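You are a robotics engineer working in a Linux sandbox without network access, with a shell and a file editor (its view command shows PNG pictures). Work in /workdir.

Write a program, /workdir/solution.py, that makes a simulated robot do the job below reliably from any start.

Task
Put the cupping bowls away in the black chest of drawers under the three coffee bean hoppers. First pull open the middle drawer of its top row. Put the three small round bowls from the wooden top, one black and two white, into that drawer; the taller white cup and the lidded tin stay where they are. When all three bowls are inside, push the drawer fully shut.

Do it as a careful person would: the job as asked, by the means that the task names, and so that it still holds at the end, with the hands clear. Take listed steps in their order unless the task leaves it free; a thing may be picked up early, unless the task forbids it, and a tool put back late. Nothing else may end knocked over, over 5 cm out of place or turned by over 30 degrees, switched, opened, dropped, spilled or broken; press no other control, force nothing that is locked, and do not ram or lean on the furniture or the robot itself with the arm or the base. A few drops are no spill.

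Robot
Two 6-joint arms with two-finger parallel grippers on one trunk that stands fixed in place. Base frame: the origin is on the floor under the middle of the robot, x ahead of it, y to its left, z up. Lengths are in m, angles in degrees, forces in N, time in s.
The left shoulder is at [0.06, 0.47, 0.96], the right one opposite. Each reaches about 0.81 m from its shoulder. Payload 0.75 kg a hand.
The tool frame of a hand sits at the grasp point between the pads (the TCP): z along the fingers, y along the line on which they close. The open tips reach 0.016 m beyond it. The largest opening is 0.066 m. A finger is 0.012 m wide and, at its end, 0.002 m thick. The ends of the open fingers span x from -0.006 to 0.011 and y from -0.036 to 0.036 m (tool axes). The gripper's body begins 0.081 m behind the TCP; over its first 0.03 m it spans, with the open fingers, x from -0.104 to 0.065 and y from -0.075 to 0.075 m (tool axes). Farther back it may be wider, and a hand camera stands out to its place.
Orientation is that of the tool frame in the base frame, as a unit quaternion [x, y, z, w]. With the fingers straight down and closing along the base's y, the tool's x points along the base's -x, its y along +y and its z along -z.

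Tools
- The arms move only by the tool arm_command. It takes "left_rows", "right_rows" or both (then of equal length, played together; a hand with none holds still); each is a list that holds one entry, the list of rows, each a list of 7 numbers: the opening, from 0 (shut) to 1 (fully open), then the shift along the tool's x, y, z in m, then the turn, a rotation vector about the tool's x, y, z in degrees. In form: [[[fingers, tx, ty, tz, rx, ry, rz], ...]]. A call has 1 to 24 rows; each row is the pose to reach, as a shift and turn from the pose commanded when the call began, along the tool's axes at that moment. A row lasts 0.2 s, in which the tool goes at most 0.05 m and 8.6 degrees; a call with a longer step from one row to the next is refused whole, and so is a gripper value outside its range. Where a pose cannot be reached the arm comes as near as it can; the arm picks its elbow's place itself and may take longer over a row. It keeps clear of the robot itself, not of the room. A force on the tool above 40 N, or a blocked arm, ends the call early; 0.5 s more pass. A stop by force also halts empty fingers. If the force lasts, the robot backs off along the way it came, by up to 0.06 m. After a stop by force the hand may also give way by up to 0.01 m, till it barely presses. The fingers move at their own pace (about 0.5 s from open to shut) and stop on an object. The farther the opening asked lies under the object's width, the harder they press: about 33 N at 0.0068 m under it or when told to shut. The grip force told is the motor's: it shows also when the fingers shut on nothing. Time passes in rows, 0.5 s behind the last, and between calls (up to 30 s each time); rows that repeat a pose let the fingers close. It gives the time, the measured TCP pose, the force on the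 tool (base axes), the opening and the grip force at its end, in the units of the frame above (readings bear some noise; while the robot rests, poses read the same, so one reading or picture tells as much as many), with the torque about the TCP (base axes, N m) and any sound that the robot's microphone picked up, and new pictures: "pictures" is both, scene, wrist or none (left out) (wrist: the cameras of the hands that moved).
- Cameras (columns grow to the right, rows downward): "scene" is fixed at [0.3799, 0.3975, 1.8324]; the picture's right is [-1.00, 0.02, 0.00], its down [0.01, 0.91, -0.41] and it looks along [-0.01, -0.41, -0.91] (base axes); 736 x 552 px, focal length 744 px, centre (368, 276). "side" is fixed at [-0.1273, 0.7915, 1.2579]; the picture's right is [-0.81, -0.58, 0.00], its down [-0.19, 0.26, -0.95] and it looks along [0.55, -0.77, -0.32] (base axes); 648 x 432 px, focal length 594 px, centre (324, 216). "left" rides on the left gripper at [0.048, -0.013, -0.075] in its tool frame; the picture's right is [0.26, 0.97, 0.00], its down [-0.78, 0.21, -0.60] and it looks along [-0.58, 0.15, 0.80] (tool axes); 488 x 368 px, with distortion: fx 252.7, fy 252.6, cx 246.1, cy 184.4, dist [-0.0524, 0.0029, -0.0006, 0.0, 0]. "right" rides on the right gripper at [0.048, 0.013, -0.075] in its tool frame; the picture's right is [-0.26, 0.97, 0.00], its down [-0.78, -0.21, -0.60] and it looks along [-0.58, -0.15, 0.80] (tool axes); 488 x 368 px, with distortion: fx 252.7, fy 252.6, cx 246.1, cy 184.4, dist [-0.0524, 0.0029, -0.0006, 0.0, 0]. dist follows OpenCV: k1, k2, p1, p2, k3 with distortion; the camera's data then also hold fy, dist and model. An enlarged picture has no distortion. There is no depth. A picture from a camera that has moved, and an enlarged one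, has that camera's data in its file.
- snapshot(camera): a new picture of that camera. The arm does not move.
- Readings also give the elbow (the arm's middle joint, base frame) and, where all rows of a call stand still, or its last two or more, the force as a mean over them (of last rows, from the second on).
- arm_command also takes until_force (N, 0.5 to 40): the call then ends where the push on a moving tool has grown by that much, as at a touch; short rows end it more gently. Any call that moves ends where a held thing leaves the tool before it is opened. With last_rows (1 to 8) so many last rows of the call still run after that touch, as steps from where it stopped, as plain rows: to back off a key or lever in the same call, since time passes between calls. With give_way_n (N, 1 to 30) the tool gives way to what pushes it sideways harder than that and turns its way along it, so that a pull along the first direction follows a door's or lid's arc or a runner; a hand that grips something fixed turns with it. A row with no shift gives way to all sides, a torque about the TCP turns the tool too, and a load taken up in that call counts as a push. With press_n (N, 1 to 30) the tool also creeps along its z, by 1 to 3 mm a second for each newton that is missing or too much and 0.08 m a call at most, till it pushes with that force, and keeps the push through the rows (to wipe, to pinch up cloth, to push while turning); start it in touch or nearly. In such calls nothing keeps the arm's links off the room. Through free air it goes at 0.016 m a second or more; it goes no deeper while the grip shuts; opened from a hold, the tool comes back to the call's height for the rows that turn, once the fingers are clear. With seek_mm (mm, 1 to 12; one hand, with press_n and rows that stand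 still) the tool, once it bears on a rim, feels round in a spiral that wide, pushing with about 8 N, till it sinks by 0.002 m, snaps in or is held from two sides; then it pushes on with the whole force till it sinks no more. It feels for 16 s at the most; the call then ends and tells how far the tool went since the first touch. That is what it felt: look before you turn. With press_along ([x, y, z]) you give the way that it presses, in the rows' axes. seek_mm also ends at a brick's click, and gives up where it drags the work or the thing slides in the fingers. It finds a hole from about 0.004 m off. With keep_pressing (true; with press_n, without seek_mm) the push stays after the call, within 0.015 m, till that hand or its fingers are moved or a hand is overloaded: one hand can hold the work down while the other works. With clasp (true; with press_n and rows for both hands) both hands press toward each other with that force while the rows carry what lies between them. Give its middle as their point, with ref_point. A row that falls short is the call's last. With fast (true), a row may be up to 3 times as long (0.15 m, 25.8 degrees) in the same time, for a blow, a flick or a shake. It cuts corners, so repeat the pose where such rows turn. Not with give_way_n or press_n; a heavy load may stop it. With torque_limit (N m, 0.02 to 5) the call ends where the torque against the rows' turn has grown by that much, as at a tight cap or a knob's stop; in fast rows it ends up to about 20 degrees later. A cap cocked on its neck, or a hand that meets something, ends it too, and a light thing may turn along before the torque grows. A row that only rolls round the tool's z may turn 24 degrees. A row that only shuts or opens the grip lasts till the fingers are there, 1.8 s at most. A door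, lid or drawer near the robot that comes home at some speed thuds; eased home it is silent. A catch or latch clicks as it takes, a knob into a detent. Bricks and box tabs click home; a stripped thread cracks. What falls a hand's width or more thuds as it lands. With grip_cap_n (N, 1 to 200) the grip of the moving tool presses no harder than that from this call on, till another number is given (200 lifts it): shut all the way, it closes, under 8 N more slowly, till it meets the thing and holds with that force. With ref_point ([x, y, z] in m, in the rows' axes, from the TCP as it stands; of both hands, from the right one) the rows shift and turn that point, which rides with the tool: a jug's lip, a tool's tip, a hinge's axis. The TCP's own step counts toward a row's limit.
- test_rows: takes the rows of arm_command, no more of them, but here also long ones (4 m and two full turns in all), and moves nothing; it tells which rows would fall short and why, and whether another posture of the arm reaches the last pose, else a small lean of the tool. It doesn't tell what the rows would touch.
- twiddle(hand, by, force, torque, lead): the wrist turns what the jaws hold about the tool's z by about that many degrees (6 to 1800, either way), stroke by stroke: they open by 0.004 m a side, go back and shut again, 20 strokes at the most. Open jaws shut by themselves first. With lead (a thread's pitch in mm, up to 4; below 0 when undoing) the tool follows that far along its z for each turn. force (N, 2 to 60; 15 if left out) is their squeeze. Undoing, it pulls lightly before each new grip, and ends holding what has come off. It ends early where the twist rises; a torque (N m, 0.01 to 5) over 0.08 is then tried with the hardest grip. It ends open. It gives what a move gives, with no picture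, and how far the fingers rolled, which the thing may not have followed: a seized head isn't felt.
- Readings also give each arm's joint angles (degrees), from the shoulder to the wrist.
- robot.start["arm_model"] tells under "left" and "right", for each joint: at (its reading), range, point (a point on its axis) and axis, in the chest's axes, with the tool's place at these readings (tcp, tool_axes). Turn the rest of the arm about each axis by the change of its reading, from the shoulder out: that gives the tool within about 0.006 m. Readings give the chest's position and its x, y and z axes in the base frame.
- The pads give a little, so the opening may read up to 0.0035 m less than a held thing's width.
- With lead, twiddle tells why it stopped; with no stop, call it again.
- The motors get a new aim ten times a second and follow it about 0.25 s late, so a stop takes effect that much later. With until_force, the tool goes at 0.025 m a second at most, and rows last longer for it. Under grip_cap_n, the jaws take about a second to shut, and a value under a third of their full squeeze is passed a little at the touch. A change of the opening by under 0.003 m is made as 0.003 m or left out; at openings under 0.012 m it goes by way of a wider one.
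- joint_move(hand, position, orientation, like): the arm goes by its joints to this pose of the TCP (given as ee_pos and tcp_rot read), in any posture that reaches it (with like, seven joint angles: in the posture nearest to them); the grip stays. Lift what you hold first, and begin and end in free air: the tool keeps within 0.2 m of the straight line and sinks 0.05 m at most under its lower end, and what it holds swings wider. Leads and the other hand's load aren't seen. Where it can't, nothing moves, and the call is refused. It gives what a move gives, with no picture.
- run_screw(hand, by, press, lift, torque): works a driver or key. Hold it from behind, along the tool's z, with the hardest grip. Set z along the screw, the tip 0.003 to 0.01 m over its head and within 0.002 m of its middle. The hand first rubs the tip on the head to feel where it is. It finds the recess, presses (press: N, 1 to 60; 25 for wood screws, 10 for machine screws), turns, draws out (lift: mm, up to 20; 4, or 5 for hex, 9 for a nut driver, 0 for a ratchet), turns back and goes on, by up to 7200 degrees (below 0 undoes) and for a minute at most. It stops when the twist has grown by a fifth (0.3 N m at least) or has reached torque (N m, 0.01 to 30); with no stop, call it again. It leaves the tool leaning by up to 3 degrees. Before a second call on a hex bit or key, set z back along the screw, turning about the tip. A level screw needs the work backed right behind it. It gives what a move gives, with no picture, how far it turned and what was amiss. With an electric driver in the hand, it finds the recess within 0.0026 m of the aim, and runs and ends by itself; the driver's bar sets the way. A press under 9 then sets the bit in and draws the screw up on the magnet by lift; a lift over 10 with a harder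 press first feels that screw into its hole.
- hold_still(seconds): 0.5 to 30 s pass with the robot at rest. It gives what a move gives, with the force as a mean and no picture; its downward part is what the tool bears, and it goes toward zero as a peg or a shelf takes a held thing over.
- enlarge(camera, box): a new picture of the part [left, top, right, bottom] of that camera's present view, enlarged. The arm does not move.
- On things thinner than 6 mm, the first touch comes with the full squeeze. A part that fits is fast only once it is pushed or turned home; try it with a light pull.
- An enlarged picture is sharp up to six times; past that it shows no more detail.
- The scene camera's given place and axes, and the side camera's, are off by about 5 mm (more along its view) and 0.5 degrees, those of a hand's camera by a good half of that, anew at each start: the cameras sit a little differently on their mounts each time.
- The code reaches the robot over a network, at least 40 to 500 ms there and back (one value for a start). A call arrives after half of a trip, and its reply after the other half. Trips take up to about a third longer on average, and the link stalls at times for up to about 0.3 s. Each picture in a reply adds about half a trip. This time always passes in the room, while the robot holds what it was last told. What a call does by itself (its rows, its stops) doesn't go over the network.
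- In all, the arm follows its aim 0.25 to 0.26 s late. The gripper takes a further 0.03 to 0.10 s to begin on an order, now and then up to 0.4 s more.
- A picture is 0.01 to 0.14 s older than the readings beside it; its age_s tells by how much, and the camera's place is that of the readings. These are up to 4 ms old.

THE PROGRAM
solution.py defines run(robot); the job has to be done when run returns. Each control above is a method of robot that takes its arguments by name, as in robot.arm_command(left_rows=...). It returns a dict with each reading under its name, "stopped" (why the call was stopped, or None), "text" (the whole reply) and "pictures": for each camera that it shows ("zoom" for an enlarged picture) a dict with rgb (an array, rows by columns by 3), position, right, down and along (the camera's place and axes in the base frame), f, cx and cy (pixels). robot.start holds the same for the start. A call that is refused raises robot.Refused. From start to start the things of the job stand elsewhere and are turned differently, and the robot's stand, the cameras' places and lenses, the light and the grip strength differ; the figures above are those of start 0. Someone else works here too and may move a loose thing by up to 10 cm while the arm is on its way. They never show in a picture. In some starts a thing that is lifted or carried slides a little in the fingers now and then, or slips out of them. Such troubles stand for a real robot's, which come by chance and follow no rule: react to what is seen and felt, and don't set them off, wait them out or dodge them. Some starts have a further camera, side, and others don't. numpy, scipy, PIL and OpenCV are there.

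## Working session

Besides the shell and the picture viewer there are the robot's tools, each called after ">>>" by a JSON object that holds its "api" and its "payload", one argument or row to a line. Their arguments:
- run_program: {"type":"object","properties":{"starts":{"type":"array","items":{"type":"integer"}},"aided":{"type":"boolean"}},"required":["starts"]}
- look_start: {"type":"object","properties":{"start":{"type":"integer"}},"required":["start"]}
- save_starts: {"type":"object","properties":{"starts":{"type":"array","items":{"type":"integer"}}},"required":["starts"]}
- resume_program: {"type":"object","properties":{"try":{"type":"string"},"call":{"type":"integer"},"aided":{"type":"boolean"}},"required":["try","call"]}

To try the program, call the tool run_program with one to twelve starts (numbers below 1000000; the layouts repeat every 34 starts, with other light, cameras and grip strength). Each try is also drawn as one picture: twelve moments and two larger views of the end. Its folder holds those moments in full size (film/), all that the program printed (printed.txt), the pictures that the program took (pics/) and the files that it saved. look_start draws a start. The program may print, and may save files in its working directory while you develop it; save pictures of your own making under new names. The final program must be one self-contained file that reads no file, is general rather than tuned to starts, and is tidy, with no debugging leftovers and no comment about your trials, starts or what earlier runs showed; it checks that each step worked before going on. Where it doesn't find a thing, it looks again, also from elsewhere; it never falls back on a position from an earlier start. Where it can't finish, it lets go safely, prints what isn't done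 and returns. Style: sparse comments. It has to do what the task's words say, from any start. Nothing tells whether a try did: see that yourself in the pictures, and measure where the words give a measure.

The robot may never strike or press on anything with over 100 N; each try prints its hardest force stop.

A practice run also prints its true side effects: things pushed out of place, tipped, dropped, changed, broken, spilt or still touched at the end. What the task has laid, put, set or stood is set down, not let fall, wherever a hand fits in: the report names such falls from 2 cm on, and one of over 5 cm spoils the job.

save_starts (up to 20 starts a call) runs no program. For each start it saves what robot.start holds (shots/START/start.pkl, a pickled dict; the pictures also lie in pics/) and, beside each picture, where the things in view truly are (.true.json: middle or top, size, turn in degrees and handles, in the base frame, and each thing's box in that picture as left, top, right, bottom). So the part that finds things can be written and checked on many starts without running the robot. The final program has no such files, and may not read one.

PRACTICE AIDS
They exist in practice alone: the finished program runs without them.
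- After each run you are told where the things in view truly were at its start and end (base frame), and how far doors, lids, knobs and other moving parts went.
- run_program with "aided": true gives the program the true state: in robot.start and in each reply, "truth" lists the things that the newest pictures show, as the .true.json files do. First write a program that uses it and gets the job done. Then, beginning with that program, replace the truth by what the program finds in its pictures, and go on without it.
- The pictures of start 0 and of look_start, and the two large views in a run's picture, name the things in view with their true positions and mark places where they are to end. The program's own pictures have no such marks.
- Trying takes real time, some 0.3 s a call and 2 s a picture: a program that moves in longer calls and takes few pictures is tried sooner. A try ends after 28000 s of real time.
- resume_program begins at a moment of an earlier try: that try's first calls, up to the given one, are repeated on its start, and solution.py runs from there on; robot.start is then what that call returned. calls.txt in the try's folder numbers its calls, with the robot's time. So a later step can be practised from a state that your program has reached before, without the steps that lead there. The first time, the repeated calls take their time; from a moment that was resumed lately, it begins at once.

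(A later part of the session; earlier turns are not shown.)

```bash
cd /workdir && cat src/vision.py
```

```text
# ---------------------------------------------------------------- pictures

class View:
    """A picture and the place of its camera."""

    def __init__(self, picture):
        self.p = np.array(picture["position"], float)
        self.R = Rotation.from_matrix(np.array([picture[k] for k in ("right", "down", "along")]).T).as_matrix()
        self.focal = np.array([picture["f"], picture.get("fy", picture["f"])])
        self.centre = np.array([picture["cx"], picture["cy"]]) - 0.5
        self.dist = picture.get("dist", np.zeros(5))
        self.image = cv2.GaussianBlur(picture["rgb"].astype(np.float32) + 14, (0, 0), 0.7)
        self.clear = np.pad(np.ones(np.array(self.image.shape[:2]) - 4, np.uint8), 2)

    def pixels(self, X):
        z = np.maximum(X[..., 2], 1e-4)
        x, y = X[..., 0] / z, X[..., 1] / z
        k1, k2, p1, p2, k3 = self.dist
        r = np.minimum(x * x + y * y, 4)
        gain = 1 + r * (k1 + r * (k2 + r * k3))
        flat = np.stack([x * gain + 2 * p1 * x * y + p2 * (r + 2 * x * x),
                         y * gain + 2 * p2 * x * y + p1 * (r + 2 * y * y)], -1)
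        return np.where((r < 4)[..., None], flat * self.focal + self.centre, -1e4)

    def project(self, points, change=np.zeros(6)):
        return self.pixels((points - self.p - change[:3]) @ (turn(change[3:]) @ self.R))

    def shows(self, pixels):
        at = np.rint(np.clip(pixels, 0, np.array(self.clear.shape[::-1]) - 1)).astype(int)
        return self.clear[at[..., 1], at[..., 0]] > 0

    def colours(self, pixels):
        return cv2.remap(self.image, pixels.astype(np.float32), None, cv2.INTER_LINEAR,
                         borderMode=cv2.BORDER_REPLICATE)

    def cover(self, points):
        X = (points - self.p) @ self.R
        if X[:, 2].max() > 0.02:
            X[:, 2] = np.maximum(X[:, 2], np.maximum(0.55 * norm(X[:, :2]), 0.005))
            hull = cv2.convexHull(self.pixels(X).astype(np.int32))
            cv2.fillConvexPoly(self.clear, hull, 0)
            cv2.polylines(self.clear, [hull], True, 0, 9)

    def without(self, things):
        view = copy(self)
        view.clear = self.clear.copy()
        for points in things:
            view.cover(points)
        return view


def hidden(eye, points, boxes):
    pace = (1 / (points - eye + 1e-9)).astype(np.float32)
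    blocked = np.zeros(pace.shape[:-1], bool)
    for box in np.reshape(boxes, (-1, 3, 2)) + [0.0012, -0.0012]:
        a, b = ((side - eye).astype(np.float32) * pace for side in box.T)
        enter, leave = np.minimum(a, b).max(-1), np.maximum(a, b).min(-1)
        blocked |= (enter < leave) & (enter < 1) & (leave > 0)
    return blocked


def post_box(centre, radius, z0, z1):
    return centre[0] - radius, centre[0] + radius, centre[1] - radius, centre[1] + radius, z0, z1


def solids(pulled):
    glass = [post_box((0.2, (plate[2] + plate[3]) / 2), 0.068, 1.17, 1.48) for plate in PLATES]
    floor = INSIDE[0] - pulled, FRONT_U, *INSIDE[2:4], FLOOR_Z - WALL, FLOOR_Z
    return [TOP, *carcass_boxes(), *PLATES, *hopper_boxes(), *glass, *drawer_boxes(pulled), floor]


class Edges:
    """Points on edges, their directions, the radius of a bar whose outline they are, and which ride on the drawer."""

    def __init__(self):
        self.rows = np.zeros((0, 8))

    def line(self, a, b, radius=0.0, rides=False):
        points = resample([a, b], 0.003)[1:-1]
        for r in {radius, -radius}:
            more = np.r_[unit(np.subtract(b, a)), r, rides]
            self.rows = np.vstack([self.rows, np.c_[points, np.tile(more, (len(points), 1))]])

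    def outline(self, box, z, sides="flbr", rides=False):
        u0, u1, v0, v1 = box[:4]
        corners = [(u0, v0, z), (u0, v1, z), (u1, v1, z), (u1, v0, z), (u0, v0, z)]
        for k in map("flbr".index, sides):
            self.line(corners[k], corners[k + 1], rides=rides)

    def circle(self, radius, z):
        along = ring(1, 0, 200)[:, [1, 0, 2]] * [-1, 1, 0]
        self.rows = np.vstack([self.rows, np.c_[ring(radius, z, 200), along, np.zeros((200, 2))]])
        return self


def chest_edges(pulled):
    edges = Edges()
    for box in [TOP] + PLATES:
        edges.outline(box, box[5])
        edges.outline(box, box[4])
    for v in (-COLUMN, 0, COLUMN):
        for z in (HANDLE_Z, HANDLE_Z - ROW):
            rides = v == 0 and z == HANDLE_Z
            edges.line((-pulled * rides, v - 0.05, z), (-pulled * rides, v + 0.05, z), 0.005, rides)
    if pulled > 0.03:
        shift = np.array([1, 1, 0, 0, 0, 0]) * pulled
        panel, inside = PANEL - shift, INSIDE - shift
        edges.outline(panel, panel[5], rides=True)
        edges.outline((panel[1], FRONT_U, inside[2] - WALL, inside[3] + WALL), inside[5], "flr", True)
        edges.outline(inside, inside[5], "lr", True)
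        edges.outline(inside, inside[4], "flr", True)
        for v in panel[2:4]:
            for u in panel[:2]:
                edges.line((u, v, panel[4]), (u, v, panel[5]), rides=True)
    return edges


def edge_peaks(view, pixels, normals, reach):
    """Places and strengths of the picture's edges along each normal."""
    line = pixels[:, None] + np.arange(-reach - 2, reach + 3)[:, None] * normals[:, None]
    along = (normals[:, ::-1] * [1, -1])[:, None]
    colour = sum(view.colours(line + k * along) for k in (-3, -1, 1, 3)) / 4
    slope = np.sqrt(((colour[:, 2:] - colour[:, :-2]) ** 2).mean(-1))
    a, b, c = slope[:, :-2], slope[:, 1:-1], slope[:, 2:]
    peak = (b > a) & (b >= c) & view.shows(line[:, 2:-2])
    where = np.arange(-reach, reach + 1) + peak * 0.5 * (a - c) / np.minimum(a - 2 * b + c, -1e-6)
    b = b / colour[:, 2:-2].mean(-1)
    grain = np.percentile(b, 30, axis=1)[:, None]
    return where, peak * np.maximum(b - grain - 0.01, 0) / (b + 0.06)


def best_shift(where, strength, J, spread, rng):
    """Annealed search for the change that brings most model points onto edges."""
    reach, count = where.shape[1] // 2, len(J)
    grid = np.arange(-reach, reach + 0.1, 0.5, dtype=np.float32)
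    strongest = np.argsort(-strength, axis=1)[:, None, :24]
    where, strength = (np.take_along_axis(np.float32(x[:, None]), strongest, 2) for x in (where, strength))
    gaps = (grid[:, None] - where) ** 2
    prior = np.linalg.inv(spread)
    herd = rng.multivariate_normal(np.zeros(len(spread)), spread, 3000)
    for blur in (4.0, 2.5, 1.3):
        pull = (strength * np.exp(gaps * np.float32(-0.5 / blur ** 2))).max(-1)
        pull[:, [0, -1]] = 0
        stir = np.linalg.inv(4 * prior + 6 * J.T @ J / count / blur ** 2)
        for _ in range(4):
            cells = np.clip(np.rint((herd @ J.T + reach) * 2).astype(int), 0, len(grid) - 1)
            value = 0.35 * pull[np.arange(count), cells].sum(1) - 0.5 * (herd @ prior * herd).sum(1)
            herd = herd[np.argsort(-value)[:80]]
            herd = np.vstack([herd, np.repeat(herd, 10, 0) + rng.multivariate_normal(herd[0] * 0, stir, 800)])
    return herd[0]


Match = namedtuple("Match", "change information score support")


def align(view, edges, boxes, spread, rng):
    """The camera's shift and turn, and the drawer's slide, under which the edges fit the picture."""
    points, along, radius, rides = np.split(edges.rows, [3, 6, 7], axis=1)
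    points = points + radius * unit(np.cross(along, points - view.p))
    prior, change = np.linalg.inv(spread), np.zeros(7)

    def project(x, keep=slice(None), step=0.0):
        return view.project(points[keep] - rides[keep] * [x[6], 0, 0] + step * along[keep], x[:6])

    for reach in (None, 8, 4):
        pixels = project(change)
        keep = view.shows(pixels) & (norm(points - view.p) > 0.03)
        keep[keep] = ~hidden(view.p + change[:3], points[keep], boxes)
        run = np.cumsum(np.minimum(norm(np.diff(pixels, axis=0, prepend=pixels[:1])), 6))
        spacing = max(6, keep.sum() // 200)
        keep &= np.diff(run // spacing, prepend=0) > 0
        if keep.sum() < 10:
            return Match(np.zeros(7), np.zeros((7, 7)), 0.0, 0.0)
        pixels = pixels[keep]
        normals = unit(project(change, keep, 1e-3) - pixels)[:, ::-1] * [1, -1]
        J = np.stack([((project(change + 1e-5 * e, keep) - pixels) * normals).sum(1) / 1e-5 for e in np.eye(7)], 1)
        wide = int(np.clip(3 * np.percentile(np.sqrt((J @ spread * J).sum(1)), 80), 8, 50))
        where, strength = edge_peaks(view, pixels, normals, reach or wide)
        step = np.zeros(7) if reach else best_shift(where, strength, J, spread, rng)
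        for _ in range(6):
            gap = where - (J @ step)[:, None]
            pull = strength * np.exp(-0.5 * (gap / 1.3) ** 2)
            nearest = np.arange(len(J)), pull.argmax(1)
            information = 0.5 * J.T @ (J * pull[nearest][:, None])
            step += np.linalg.solve(information + prior,
                                    0.5 * J.T @ (pull * gap)[nearest] - prior @ (change + step))
        change = change + step
    fit, cost = (pull[nearest] - 0.25).sum(), change @ prior @ change
    return Match(change, information, fit - cost, (fit - 0.02 * len(J)) * spacing / 6 - cost / 2)


def level_grid(u0, u1, v0, v1, z, cell):
    return np.stack(np.broadcast_arrays(np.arange(u0, u1, cell)[:, None], np.arange(v0, v1, cell), z), -1)


def slopes(image):
    du, dv = (cv2.Sobel(image, cv2.CV_32F, k, 1 - k) / 4 for k in (0, 1))
    return [(a * b).mean(-1) for a, b in ((du, du), (du, dv), (dv, dv))]


def edge_map(tensor, angle, faint):
    c, s = float(np.cos(angle)), float(np.sin(angle))
    across = np.maximum(c * c * tensor[0] + 2 * c * s * tensor[1] + s * s * tensor[2], 0)
    across, along = np.sqrt(across), np.sqrt(np.maximum(tensor[0] + tensor[2] - across, 0))
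    return cv2.dilate(np.maximum(across - 1.5 * along, 0) / (across + faint), np.ones((3, 3), np.uint8))


def chest_guesses(view):
    """Places where the light wooden top with its darker plates fits a picture whose camera is in the base frame."""
    cell, guesses = 0.006, []
    grid = level_grid(0.0, 1.5, -1.3, 1.3, TOP_Z + 0.005, cell)
    lines = [(0, 1, TOP[0], TOP[2], TOP[3]), (1, 0, TOP[2], *TOP[:2])]
    for u0, _, v0, v1, _, _ in PLATES:
        lines += [(0, -1, u0, v0, v1), (1, -1, v0, u0, 0.24), (1, 1, v1, u0, 0.24)]
    red, green, blue = np.moveaxis(np.log(view.image), -1, 0)
    usual = np.median(green), np.median(red - blue)
    for yaw in rad(np.arange(-80, 81, 2)):
        pixels = view.project(grid @ rot(2, yaw).T)
        red, green, blue = np.moveaxis(cv2.blur(np.log(view.colours(pixels)), (3, 3)), -1, 0)
        shown = cv2.erode(view.shows(pixels).astype(np.float32), np.ones((7, 7), np.uint8))
        wood = np.clip(np.minimum(green - usual[0] + 0.1, 2 * (red - blue - usual[1] + 0.1)) / 0.2, 0, 1)
        hits = {}
        for axis in (0, 1):
            for sign in (1, -1):
                inner, outer = (np.roll([green, red - blue, wood], k * sign, axis + 1) for k in (-2, 2))
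                hits[axis, sign] = np.clip((inner[0] - outer[0]) / 0.3, -1, 1) * inner[2]
            hits[axis, 0] = np.clip(np.abs(inner[1] - outer[1]) / 0.15, 0, 1) * outer[2]
        total = 0
        for axis, sign, at, start, end in lines:
            size, middle = round((end - start) / cell), (start + end) / 2
            sums = cv2.boxFilter((hits[axis, sign] - 0.2) * shown, -1, (1, size) if axis else (size, 1),
                                 normalize=False)
            total = total + np.roll(sums, [-round(x / cell) for x in ((middle, at) if axis else (at, middle))], (0, 1))
        for _ in range(3):
            best = np.unravel_index(np.argmax(total[:-80]), total.shape)
            guesses.append((total[best], Place(*(rot(2, yaw) @ grid[best])[:2], yaw)))
            total[norm(grid - grid[best]) < 0.06] = 0
    kept = []
    for score, place in sorted(guesses, key=lambda guess: -guess[0]):
        if all(norm(place.origin - k.origin) > 0.06 or abs(place.yaw - k.yaw) > 0.15 for _, k in kept):
            kept.append((score, place))
    return kept[:4]


class Rims:
    """How well a level circle at one height fits the picture, for each place of its middle."""
    CELL, COUNT = 0.00125, 48

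    def __init__(self, view, area, z, radii, boxes):
        margin = int(max(radii) / self.CELL) + 2
        grid = level_grid(*(area[:4] + np.array([-1, 1, -1, 1]) * margin * self.CELL), z, self.CELL)
        pixels = view.project(grid)
        image = cv2.GaussianBlur(np.log(view.colours(pixels)), (0, 0), 0.6)
        open_to_eye = ~hidden(view.p, grid[::3, ::3], boxes)
        shown = view.shows(pixels) & open_to_eye.repeat(3, 0).repeat(3, 1)[:grid.shape[0], :grid.shape[1]]
        shown = cv2.erode(shown.astype(np.float32), np.ones((3, 3), np.uint8))
        tensor, hits, seen = slopes(image), 0, 0

        def shifted(values, du=0, dv=0):
            return values[margin + du:len(values) - margin + du, margin + dv:values.shape[1] - margin + dv]

        for angle in np.arange(self.COUNT // 2) * 2 * np.pi / self.COUNT:
            edge = edge_map(tensor, angle, 0.06) * shown
            for radius in np.r_[radii, np.negative(radii)]:
                step = np.rint(radius / self.CELL * np.array([np.cos(angle), np.sin(angle)])).astype(int)
                hits, seen = hits + shifted(edge, *step), seen + shifted(shown, *step)
        self.places = shifted(grid)[..., :2]
        self.score = cv2.GaussianBlur((hits - 0.3 * seen) / self.COUNT / len(radii), (0, 0), 0.8)

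    def near(self, at, reach):
        score = np.where(norm(self.places - at) < reach, self.score, -1)
        return float(score.max()), self.places[np.unravel_index(np.argmax(score), score.shape)]


def rounds_in(maps, least):
    """The middles of the circles on which the pictures agree, best first."""
    total = sum(cv2.dilate(rims.score, np.ones((7, 7), np.uint8)) + 0.1 * rims.score for rims in maps)
    places, rounds = maps[0].places, []
    while total.max() > least:
        rough = places[np.unravel_index(np.argmax(total), total.shape)]
        scores, spots = zip(*(rims.near(rough, 0.009) for rims in maps))
        rounds.append(np.average(spots, 0, np.maximum(scores, 1e-3) ** 2))
        total[norm(places - rough) < 0.078] = 0
    return rounds


class Belief:
    """Where the chest stands, how far each joint is off its reading and each camera off its mount."""
    PART = {"left": slice(3, 15), "right": slice(15, 27), "scene": slice(27, 39)}
    ARM = np.r_[rad([1.2, 2.0, 3.0, 3.0, 3.0, 3.5]), [0.003] * 3, rad([0.35] * 3)]
    SCENE = np.r_[[1.0] * 6, 0.008, 0.008, 0.009, rad([0.5] * 3)]
    PLAY = np.r_[[0.0015] * 3, rad([0.3] * 3)]

    def __init__(self, guess, rng):
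        self.guess, self.rng, self.sights = guess, rng, []
        self.prior = np.diag(1 / np.r_[0.012, 0.012, rad(1.2), self.ARM, self.ARM, self.SCENE] ** 2)
        usual = rad([0, 15, 90, 0, 75, 0])
        lever = (forward(0, usual + 1e-5 * np.eye(6))[0] - forward(0, usual)[0]) / 1e-5
        for hand in HANDS:
            joints = slice(self.PART[hand].start, self.PART[hand].start + 6)
            self.prior[joints, joints] += lever @ lever.T / 0.007 ** 2
        self.state, self.spread = np.zeros(len(self.prior)), np.linalg.inv(self.prior)

    @property
    def place(self):
        return self.guess.moved(self.state[:3])

    def offsets(self, hand):
        return self.state[self.PART[hand]][:6]

    def camera(self, name, q, given, state):
        p, R = given
        errors = state[self.PART[name]]
        if q is not None:
            (p0, R0), (p1, R1) = (forward(SHOULDER[name], x)[:2] for x in (q, q + errors[:6]))
            p, R = p1 + R1 @ R0.T @ (p - p0), R1 @ R0.T @ R
        place = self.guess.moved(state[:3])
        return place.local(p + R @ errors[6:9]), place.R.T @ R @ turn(errors[9:])

    def observe(self, view, name, q, pulls, slide=0.002, clutter=()):
        """Learns from the view and moves it into the furniture frame; gives the fit's score and the drawer's opening.

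        The first of the pulls is the expected opening; another has to fit clearly better to be taken."""
        given = view.p, view.R
        view.p, view.R = self.camera(name, q, given, self.state)
        poses = [self.camera(name, q, given, self.state + 1e-5 * e) for e in np.eye(len(self.state))]
        A = np.array([np.r_[p - view.p, turn_of(R @ view.R.T)] for p, R in poses]).T / 1e-5
        play = np.diag(self.PLAY ** 2) * (0.05 if q is None else 1)
        spread = np.eye(7) * slide ** 2
        spread[:6, :6] = 2 * (A @ self.spread @ A.T + play)
        match, pulled = max(((align(view, chest_edges(x), solids(x) + list(clutter), spread, self.rng), x)
                             for x in pulls), key=lambda pair: pair[0].support + 8 * (pair[1] == pulls[0]))
        if match.score > 8:
            loose = np.diag(1 / np.r_[[0.1] * 3, [0.5] * 3, slide] ** 2)
            doubt = np.linalg.inv(match.information / 4 + loose)[:6, :6] + play
            self.sights.append((A, A @ self.state + match.change[:6], np.linalg.inv(doubt)))
            self.refit()
            pulled += match.change[6]
        view.p, view.R = self.camera(name, q, given, self.state)
        return match.score, pulled

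    def refit(self):
        A, seen, sure = map(np.array, zip(*self.sights))
        trust = np.ones(len(A))
        for _ in range(8):
            weighted = np.swapaxes(A, 1, 2) @ sure * trust[:, None, None]
            self.spread = np.linalg.inv(self.prior + (weighted @ A).sum(0))
            self.state = self.spread @ (weighted @ seen[..., None]).sum(0)[:, 0]
            miss = seen - A @ self.state
            trust = 1 / (1 + np.einsum("ki,kij,kj->k", miss, sure, miss) / 15)
```

```bash
cd /workdir && cat src/core.py && cat src/debug.py && cat mk.sh rep.sh lg.py t21.py
```

```text
"""Opens the top middle drawer, sets the three cupping bowls in it and pushes it shut."""
from collections import namedtuple
from copy import copy

import cv2
import numpy as np
from scipy.spatial.transform import Rotation

rad = np.radians
UP = np.array([0.0, 0.0, 1.0])
HANDS = ("left", "right")

# Furniture frame: origin on the floor under the shut drawer's handle, u into the chest, v to its left.
TOP = (0.0035, 0.412, -0.458, 0.458, 0.8715, 0.900)
PLATES = [(0.1078, 0.3235, v - 0.0793, v + 0.0793, 0.900, 0.911) for v in (-0.077, 0.133, 0.343)]
FRONT_U, HANDLE_Z, TRAVEL = 0.034, 0.789, 0.218
COLUMN, ROW = 0.3, 0.192
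PANEL = (FRONT_U, 0.052, -0.147, 0.147, 0.675, 0.864)
INSIDE = (0.066, 0.321, -0.116, 0.116, 0.696, 0.8495)
WALL = 0.0105
TOP_Z, FLOOR_Z = TOP[5], INSIDE[4]
BOWL_R, BOWL_H, FOOT_R = 0.046, 0.060, 0.024
TIN_R, LID_Z, KNOB_Z = 0.047, 1.018, 1.04

SHOULDER = {"left": np.array([0.06, 0.47, 0.96]), "right": np.array([0.06, -0.47, 0.96])}
UPPER, FORE, TOOL, BEND = np.hypot(0.3, 0.06), 0.3, 0.2, np.arctan2(0.06, 0.3)
Q_LOW = rad([-150.0, -70.0, 36.0, -150.0, 18.0, -168.0])
Q_HIGH = rad([150.0, 67.0, 160.0, 150.0, 121.0, 168.0])
STRETCHED = rad(60)  # With a straighter elbow the joints' friction reads as a force near the arm's limit.
JAW = 0.066
DECK = (-0.24, 0.175, -0.603, 0.603)


class Trouble(Exception):
    pass


class Halted(Trouble):
    pass


# ---------------------------------------------------------------- geometry

def rot(axis, angle):
    angle = np.asarray(angle, float)
    i, j = (axis + 1) % 3, (axis + 2) % 3
    R = np.zeros(angle.shape + (3, 3))
    R[..., axis, axis] = 1
    R[..., i, i] = R[..., j, j] = np.cos(angle)
    R[..., j, i] = np.sin(angle)
    R[..., i, j] = -R[..., j, i]
    return R


def turn(vector):
    return Rotation.from_rotvec(vector).as_matrix()


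def turn_of(R):
    return Rotation.from_matrix(R).as_rotvec()


def norm(v):
    return np.linalg.norm(v, axis=-1)


def unit(v):
    return v / np.maximum(norm(v), 1e-9)[..., None]


def attitude(yaw, lean, tilt):
    """Fingers down and turned by yaw; lean swings them along the jaws' line, tilt across it."""
    return rot(2, yaw) @ rot(1, np.pi) @ rot(0, -np.asarray(lean)) @ rot(1, -np.asarray(tilt))


def resample(path, step):
    path = np.asarray(path, float)
    out = [path[:1]]
    for a, b in zip(path, path[1:]):
        n = max(1, int(np.ceil(np.max(np.abs(b - a) / step))))
        out.append(np.linspace(a, b, n + 1)[1:])
    return np.vstack(out)


def forward(shoulder, q):
    q = np.moveaxis(np.asarray(q, float), -1, 0)
    base = rot(2, q[0])
    elbow = shoulder + UPPER * (base @ rot(1, q[1] + BEND))[..., 2]
    R = base @ rot(1, q[1] + q[2])
    wrist = elbow + FORE * R[..., 2]
    R = R @ rot(2, q[3]) @ rot(1, q[4]) @ rot(2, q[5])
    return wrist + TOOL * R[..., 2], R, elbow, wrist


def inverse(shoulder, p, R):
    w = p - TOOL * R[..., 2] - shoulder
    out, dist = np.hypot(w[..., 0], w[..., 1]), norm(w)
    cosine = (dist ** 2 - UPPER ** 2 - FORE ** 2) / (2 * UPPER * FORE)
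    bend = np.arccos(np.clip(cosine, -1, 1)) - np.maximum(cosine - 1, 0)
    upper = np.arctan2(out, w[..., 2]) - np.arctan2(FORE * np.sin(bend), UPPER + FORE * np.cos(bend))
    swing = np.arctan2(w[..., 1], w[..., 0])
    M = np.swapaxes(rot(2, swing) @ rot(1, upper + bend), -1, -2) @ R
    return np.stack([swing, upper - BEND, bend + BEND, np.arctan2(M[..., 1, 2], M[..., 0, 2]),
                     np.arccos(np.clip(M[..., 2, 2], -1, 1)), np.arctan2(M[..., 2, 1], -M[..., 2, 0])], -1)


def joint_room(q):
    return np.minimum(q - Q_LOW, Q_HIGH - q).min(-1)


def loft(sections, along=0.012, across=0.07):
    """Points on a solid whose sections (x0, x1, y0, y1, depth behind the TCP) are given."""
    points = []
    for x0, x1, y0, y1, back in resample(sections, along):
        xs = np.linspace(x0, x1, int(np.ceil((x1 - x0) / across)) + 1)
        ys = np.linspace(y0, y1, int(np.ceil((y1 - y0) / across)) + 1)
        points += [(x, y, -back) for x in xs for y in ys if x in (x0, x1) or y in (y0, y1)]
    return np.array(points)


FINGER = loft([(-0.005, 0.008, 0.0, 0.002, -0.016), (-0.017, 0.018, 0.003, 0.018, 0.02),
               (-0.028, 0.028, 0.005, 0.026, 0.05), (-0.02, 0.02, 0.006, 0.026, 0.074)])
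RAIL = loft([(-0.018, 0.018, -0.075, 0.075, 0.076), (-0.019, 0.019, -0.075, 0.075, 0.099)], 0.03, 0.013)
MOTOR = loft([(-0.034, 0.034, -0.014, 0.014, 0.097), (-0.04, 0.022, -0.023, 0.023, 0.11),
              (-0.04, 0.022, -0.023, 0.023, 0.135), (-0.03, 0.03, -0.026, 0.026, 0.145),
              (-0.026, 0.026, -0.026, 0.026, 0.22)], 0.013)
BLOCK = loft([(-0.106, -0.104, -0.023, 0.023, 0.10), (-0.114, -0.062, -0.024, 0.024, 0.12),
              (-0.075, -0.062, -0.022, 0.022, 0.141)], 0.015, 0.018)
LENS = loft([(0.052, 0.056, 0.008, 0.02, 0.072), (0.044, 0.065, 0.003, 0.024, 0.083),
             (0.048, 0.055, 0.005, 0.02, 0.094)])


def fingers(opening, part=FINGER):
    one = part + [0, opening * JAW / 2, 0]
    return np.vstack([one, one * [1, -1, 1]])


def body(hand):
    return np.vstack([RAIL, MOTOR, BLOCK, LENS * [1, -1 if hand == "left" else 1, 1]])


def ring(radius, z, n):
    a = np.arange(n) * 2 * np.pi / n
    return np.stack([radius * np.cos(a), radius * np.sin(a), np.full(n, float(z))], -1)


BOWL = np.vstack([ring(BOWL_R + 0.001, 0, 24), ring(BOWL_R, -0.015, 16), ring(0.043, -0.03, 16),
                  ring(0.036, -0.046, 12), ring(FOOT_R, -BOWL_H, 12)])


def handle_box(v):
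    return -0.005, FRONT_U, v - 0.075, v + 0.075, HANDLE_Z - 0.005, HANDLE_Z + 0.005


def drawer_boxes(pulled):
    u0, u1, v0, v1, z0, z1 = INSIDE
    boxes = [PANEL, (PANEL[1], u0, v0, v1, z0, z1), (u1, u1 + WALL, v0, v1, z0, z1),
             (PANEL[1], u1, v0 - WALL, v0, z0 - WALL, z1), (PANEL[1], u1, v1, v1 + WALL, z0 - WALL, z1)]
    return np.array(boxes) - np.array([1, 1, 0, 0, 0, 0]) * pulled


def carcass_boxes():
    half = PANEL[3] + 0.002
    return [(FRONT_U, 0.41, -0.45, -half, 0, TOP[4]), (FRONT_U, 0.41, half, 0.45, 0, TOP[4]),
            (FRONT_U, 0.41, -half, half, 0, PANEL[4]), (PANEL[1], 0.41, -half, half, 0.856, TOP[4])]


def hopper_boxes():
    boxes = []
    for plate in PLATES:
        v = (plate[2] + plate[3]) / 2
        boxes += [(0.138, 0.30, v - 0.042, v + 0.042, 1.09, 1.165), (0.268, 0.30, v - 0.02, v + 0.02, 0.9, 1.09),
                  (0.165, 0.205, v - 0.02, v + 0.02, 1.05, 1.09), (0.122, 0.19, v - 0.07, v - 0.04, 1.11, 1.242)]
    return boxes


def graded_axis(low, fine_low, fine_high, high):
    """Grid lines that are closer in the middle span, and the nearest line's number for each millimetre."""
    lines = np.r_[np.arange(low, fine_low, 9), np.arange(fine_low, fine_high, 3), np.arange(fine_high, high, 9)]
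    return np.float32(lines / 1000), np.abs(np.arange(low, high)[:, None] + 0.5 - lines).argmin(1)


class Room:
    """Distance to the nearest obstacle, on a grid in the furniture frame."""
    CAP = 0.06
    AXES, NEAREST = zip(graded_axis(-600, -400, 400, 480), graded_axis(-900, -480, 200, 700),
                        graded_axis(660, 680, 1060, 1560))

    def __init__(self, grid=None):
        shape = [len(a) for a in self.AXES]
        self.grid = np.full(shape, round(self.CAP * 2000), np.int8) if grid is None else grid.copy()

    def copy(self):
        return Room(self.grid)

    def add(self, box, footprint):
        cut = tuple(slice(*np.searchsorted(a, [box[2 * k] - self.CAP, box[2 * k + 1] + self.CAP]))
                    for k, a in enumerate(self.AXES))
        u, v, z = (a[c] for a, c in zip(self.AXES, cut))
        high = np.maximum(box[4] - z, z - box[5]).astype(np.float32)
        for i, row in enumerate(footprint(u[:, None], v[None, :]).astype(np.float32)):
            flat = row[:, None]
            d = np.hypot(np.maximum(flat, 0), np.maximum(high, 0)) + np.minimum(np.maximum(flat, high), 0)
            view = self.grid[cut][i]
            np.minimum(view, np.rint(np.clip(d, -self.CAP, self.CAP) * 2000).astype(np.int8), out=view)

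    @staticmethod
    def rectangle(box, u, v):
        a, b = np.maximum(box[0] - u, u - box[1]), np.maximum(box[2] - v, v - box[3])
        return np.hypot(np.maximum(a, 0), np.maximum(b, 0)) + np.minimum(np.maximum(a, b), 0)

    def add_box(self, box):
        self.add(box, lambda u, v: self.rectangle(box, u, v))

    def add_post(self, centre, radius, z0, z1):
        cu, cv = centre[:2]
        self.add((cu - radius, cu + radius, cv - radius, cv + radius, z0, z1),
                 lambda u, v: np.hypot(u - cu, v - cv) - radius)

    def add_bowl(self, centre, foot):
        self.add_post(centre, BOWL_R + 0.001, foot + 0.025, foot + BOWL_H)
        self.add_post(centre, 0.038, foot, foot + 0.025)

    def distance(self, points):
        index = 0
        for k, (axis, nearest) in enumerate(zip(self.AXES, self.NEAREST)):
            index = index * len(axis) + nearest.take(((points[..., k] - axis[0]) * 1000).astype(int), mode="clip")
        return self.grid.take(index) * np.float32(0.0005)


class Place:
    """Where the chest stands in the base frame."""

    def __init__(self, x, y, yaw):
        self.origin, self.yaw, self.R = np.array([x, y, 0.0]), yaw, rot(2, yaw)

    def local(self, p):
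        return (p - self.origin) @ self.R

    def base(self, p):
        return p @ self.R.T + self.origin

    def moved(self, change):
        return Place(*(self.origin[:2] + change[:2]), self.yaw + change[2])

    @property
    def widest(self):
        """How far the drawer may come out: to its stop, or till it nears the robot's deck."""
        tips = np.array([(box[0], v, 0.0) for box in (PANEL, handle_box(0)) for v in box[2:4]])
        return min(TRAVEL, (self.base(tips)[:, 0].min() - DECK[1]) / np.cos(self.yaw))


def fixed_room(place):
    room = Room()
    for box in [TOP, *carcass_boxes(), *PLATES, *hopper_boxes(), (0.45, 1.0, -2, 2, 0, 2), (-2, 2, 0.64, 1.0, 0, 2)]:
        room.add_box(box)
    for v in (-COLUMN, COLUMN):
        room.add_box(handle_box(v))
    for plate in PLATES:
        room.add_post((0.2, (plate[2] + plate[3]) / 2), 0.08, 1.18, 1.48)
    room.add_post((0.185, 0.345), 0.05, 0.9, 1.0)

    def deck(u, v):
        p = place.base(np.stack(np.broadcast_arrays(u, v, 0.0), -1))
        return Room.rectangle(DECK, p[..., 0], p[..., 1]) - 0.012

    room.add((-2, 2, -2, 2, 0.77, 0.845), deck)
    room.add_post(place.local(np.array([-0.21, 0.0, 0.0])), 0.04, 0.8, 2.0)
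    for hand in HANDS:
        room.add_post(place.local(SHOULDER[hand]), 0.075, 0.8, 0.99)
    return room


def segment_distance(points, a, b):
    d, rel = (b - a)[..., None, :], points - a[..., None, :]
    t = np.clip((rel * d).sum(-1) / (d * d).sum(-1), 0, 1)
    return norm(rel - t[..., None] * d)


def placed(points, p, R):
    return points.astype(np.float32) @ np.swapaxes(R, -1, -2).astype(np.float32) + p[..., None, :].astype(np.float32)


import pickle as _pk, time as _tm, functools as _ft, traceback as _tb
np.set_printoptions(linewidth=220, suppress=True, precision=3)
_LOG, _T = [], {'t': 0}
def _r(x, k=1e3): return np.round(np.asarray(x, float) * k).astype(int).tolist()
import resource as _rs, builtins as _bi
_F = open('log.txt', 'w')
def print(*a): _bi.print(*a); _bi.print(*a, file=_F, flush=True)
def _say(*a): _bi.print('%6.1f' % _T['t'], *a, file=_F, flush=True)
def _wrap(cls, name, after=None, before=None):
    f = getattr(cls, name) if cls else globals()[name]
    def g(*a, **k):
        if before: before(*a, **k)
        r = f(*a, **k)
        if after: after(r, *a, **k)
        return r
    setattr(cls, name, g) if cls else globals().__setitem__(name, g)
def _read(_, s, reply): _T['t'] = reply['t']; s.reply = reply
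_wrap(Limb, 'read', _read)
def _follow(r, s, path, pace, free=True):
    p, R = s.pose(s.q); P, Q = s.pose(np.array(path[-1]))
    _say('   mv', s.hand[0], 'at', _r(p), 'err', _r(p - P), _r(turn_of(R @ Q.T), 57.3), 'F', _r(s.belief.place.R.T @ s.force, 1), 'w', _r(s.width), 'lead', _r(s.aim - s.q, 573), 'el', _r(s.q[2], 57.3), r or '')
_wrap(Limb, 'run_along', _follow)
_wrap(Limb, 'jaws', lambda r, s, o: _say('   jaws', o, 'w', round(s.width, 4)))
def _send(r, s, aims):
    if (len(aims) == 1 or _T.get('step') == 'unlatch') and _T.get('step') in ('unlatch', 'drive'): _say('   nudge at', _r(s.pose(s.q)[0], 1e4), 'aim', _r(s.pose(s.aim)[0], 1e4), 'F', _r(s.belief.place.R.T @ s.force, 1), r or '')
    if 'sound' in s.reply or 'heard' in s.reply['text']: _say('   SOUND', [l for l in s.reply['text'].split('\n') if 'sound' in l or 'heard' in l])
_wrap(Limb, 'send', _send)
_wrap(Limb, 'anchor', lambda r, s: _say('   anchor', s.hand, 'lead', _r(s.aim - s.q, 573), (s.aim == s.q).all() and 'REFUSED' or ''))
def _al(m, view, edges, boxes, *a):
    _T['gm'] = m
    if boxes and (_T.get('m') is None or m.support > _T['m'].support): _T['m'] = m
_wrap(None, 'align', _al)
_wrap(Belief, 'observe', before=lambda *a: _T.update(m=None))
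def _look(v, s, limb=None, pulls=None, slide=0):
    m = _T['m']
    _say('  look', len(_LOG), limb.hand if limb else 'scene', 'sc', round(m.score), 'chg', _r(m.change[:3]), _r(m.change[3:6], 573), 'pulled', _r(s.pulled), 'place', _r(s.belief.place.origin[:2]), round(np.degrees(s.belief.place.yaw), 1), 'off', _r(s.belief.offsets(limb.hand), 573) if limb else '')
    d = dict(v.__dict__); d['image'] = cv2.imencode('.jpg', np.clip(v.image - 14, 0, 255).astype(np.uint8), [1, 97])[1]; d['clear'] = np.packbits(v.clear)
    _LOG.append(dict(view=d, hand=limb and limb.hand, q=limb and limb.q, pose=limb and limb.pose(limb.q), width=limb and limb.width, grip=limb and limb.grip and dict(limb.grip.__dict__), pulled=s.pulled, bowls=list(s.bowls or []), stowed=list(s.stowed), tin=s.tin, place=(*s.belief.place.origin[:2], s.belief.place.yaw), step=_T.get('step')))
_wrap(Job, 'look', _look)
for _n in 'unlatch drive survey inspect_drawer park pull_handle shove measure_drawer order_front relay take set_down stow'.split():
    def _b(s, *a, n=_n, **k):
        _T['step'] = n; _say(n.upper(), *[x.hand if isinstance(x, Limb) else x for x in a if isinstance(x, (Limb, int, float))])
    _wrap(Job, _n, before=_b)
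_wrap(Job, 'survey', lambda r, s, l: _say(' bowls', _r(s.bowls), 'tin', _r(s.tin), 'base', _r([s.belief.place.base(np.r_[b, 0])[:2] for b in s.bowls])))
_wrap(Job, 'inspect_drawer', lambda r, s, e: _say(' stowed', _r(s.stowed)), lambda s, e: _say(' expected', _r(s.stowed)))
_wrap(None, 'rounds_in', lambda r, maps, least: _say('    rounds', [([round(m.near(x, .009)[0], 2) for m in maps], _r(x)) for x in r]))
def _near(r, s, at, reach):
    if reach > .01: _say('    near', round(r[0], 2), _r(r[1]), 'moved', _r(r[1] - at))
_wrap(Rims, 'near', _near)
_wrap(Job, 'check_grip', lambda m, s, l, v: _say('    grip sc', round(_T['gm'].score), 'tilt', _r(l.grip.tilt, 57.3), 'lean', _r(l.grip.lean, 57.3), 'centre', _r(l.grip.p @ l.grip.R)))
def _plan(name):
    def f(p, *a, **k): _say('  plan', name, 'w', _r(p.worth), 'gap', _r(p.gap), np.round(p.detail[:9], 2).tolist())
    return f
for _n in 'stow_plan pull_plan shove_plan viewpoint'.split(): _wrap(None, _n, _plan(_n))
_wrap(Job, 'drive', lambda r, *a: _say('  drive ->', r))
_wrap(None, 'relay_hop', lambda r, *a: _say('  hop', r))
def _route(r, arm, room, start, goal, opening, rng, grip=None):
    pts = arm.shape(opening) if grip is None else np.vstack([arm.shape(opening), grip.points])
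    _say('   route', 'ends', _r(arm.clearance(room, np.array([start, goal]), pts)), 'none' if r is None else ('gap', _r(arm.clearance(room, r, pts).min()), 'len', _r(norm(np.diff(arm.pose(r)[0], axis=0)).sum())), _r(goal, 57.3))
_wrap(None, 'route', _route)
_run = run
def run(robot):
    t = _tm.process_time()
    try: _run(robot)
    except Exception: print(_tb.format_exc())
    _pk.dump(_LOG, open('log.pkl', 'wb'))
    print('cpu', round(_tm.process_time() - t), 'looks', len(_LOG), 'MB', _rs.getrusage(_rs.RUSAGE_SELF).ru_maxrss // 1024)
cd /workdir; cat src/core.py src/vision.py src/plan.py src/task.py $( [ "$1" = final ] || echo src/debug.py ) > solution.py; python3 -c "import solution" && wc -l solution.py
# short digest of a try
for d in "$@"; do echo "== $d"; grep -E "Trying|Not done|Done|While|Traceback|Error|SOUND|hop|tin \[|stowed \[|drive ->|halt|short by|stopped|REFUSED|cpu|none" runs/$d/log.txt | sed 's/ base.*//' | cut -c1-130; done
from lib import *
def views(run):
    L=pickle.load(open(f'/workdir/runs/{run}/log.pkl','rb'))
    for e in L:
        v=View.__new__(View);d=e['view'];v.__dict__.update(d)
        v.image=cv2.imdecode(d['image'],1).astype(np.float32)+14
        v.clear=np.unpackbits(d['clear'])[:v.image.shape[0]*v.image.shape[1]].reshape(v.image.shape[:2]).copy()
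        e['v']=v
    return L
from lg import *
L=views('028_start3019')
E=[e for e in L if e['step']=='take' and e['hand']=='right'][-2:]
ims=[]
for e in E:
    v=e['v'];at=e['bowls'][0]
    r=Rims(v,np.repeat(at,2)+[-.03,.03,-.03,.03],TOP_Z+BOWL_H,RIM_RADII,solids(0));print(v.p,at,r.near(at,.02),r.near(at,.05))
    im=draw(v,chest_edges(e['pulled']),solids(e['pulled']),sc=1.3)
    for x,y in v.project(ring(BOWL_R,.96,48)+[*at,0])*1.3: cv2.circle(im,(int(x),int(y)),1,(255,0,0),-1)
    ims.append(im)
cv2.imwrite('view/f3019.png',np.hstack(ims)[...,::-1])
```

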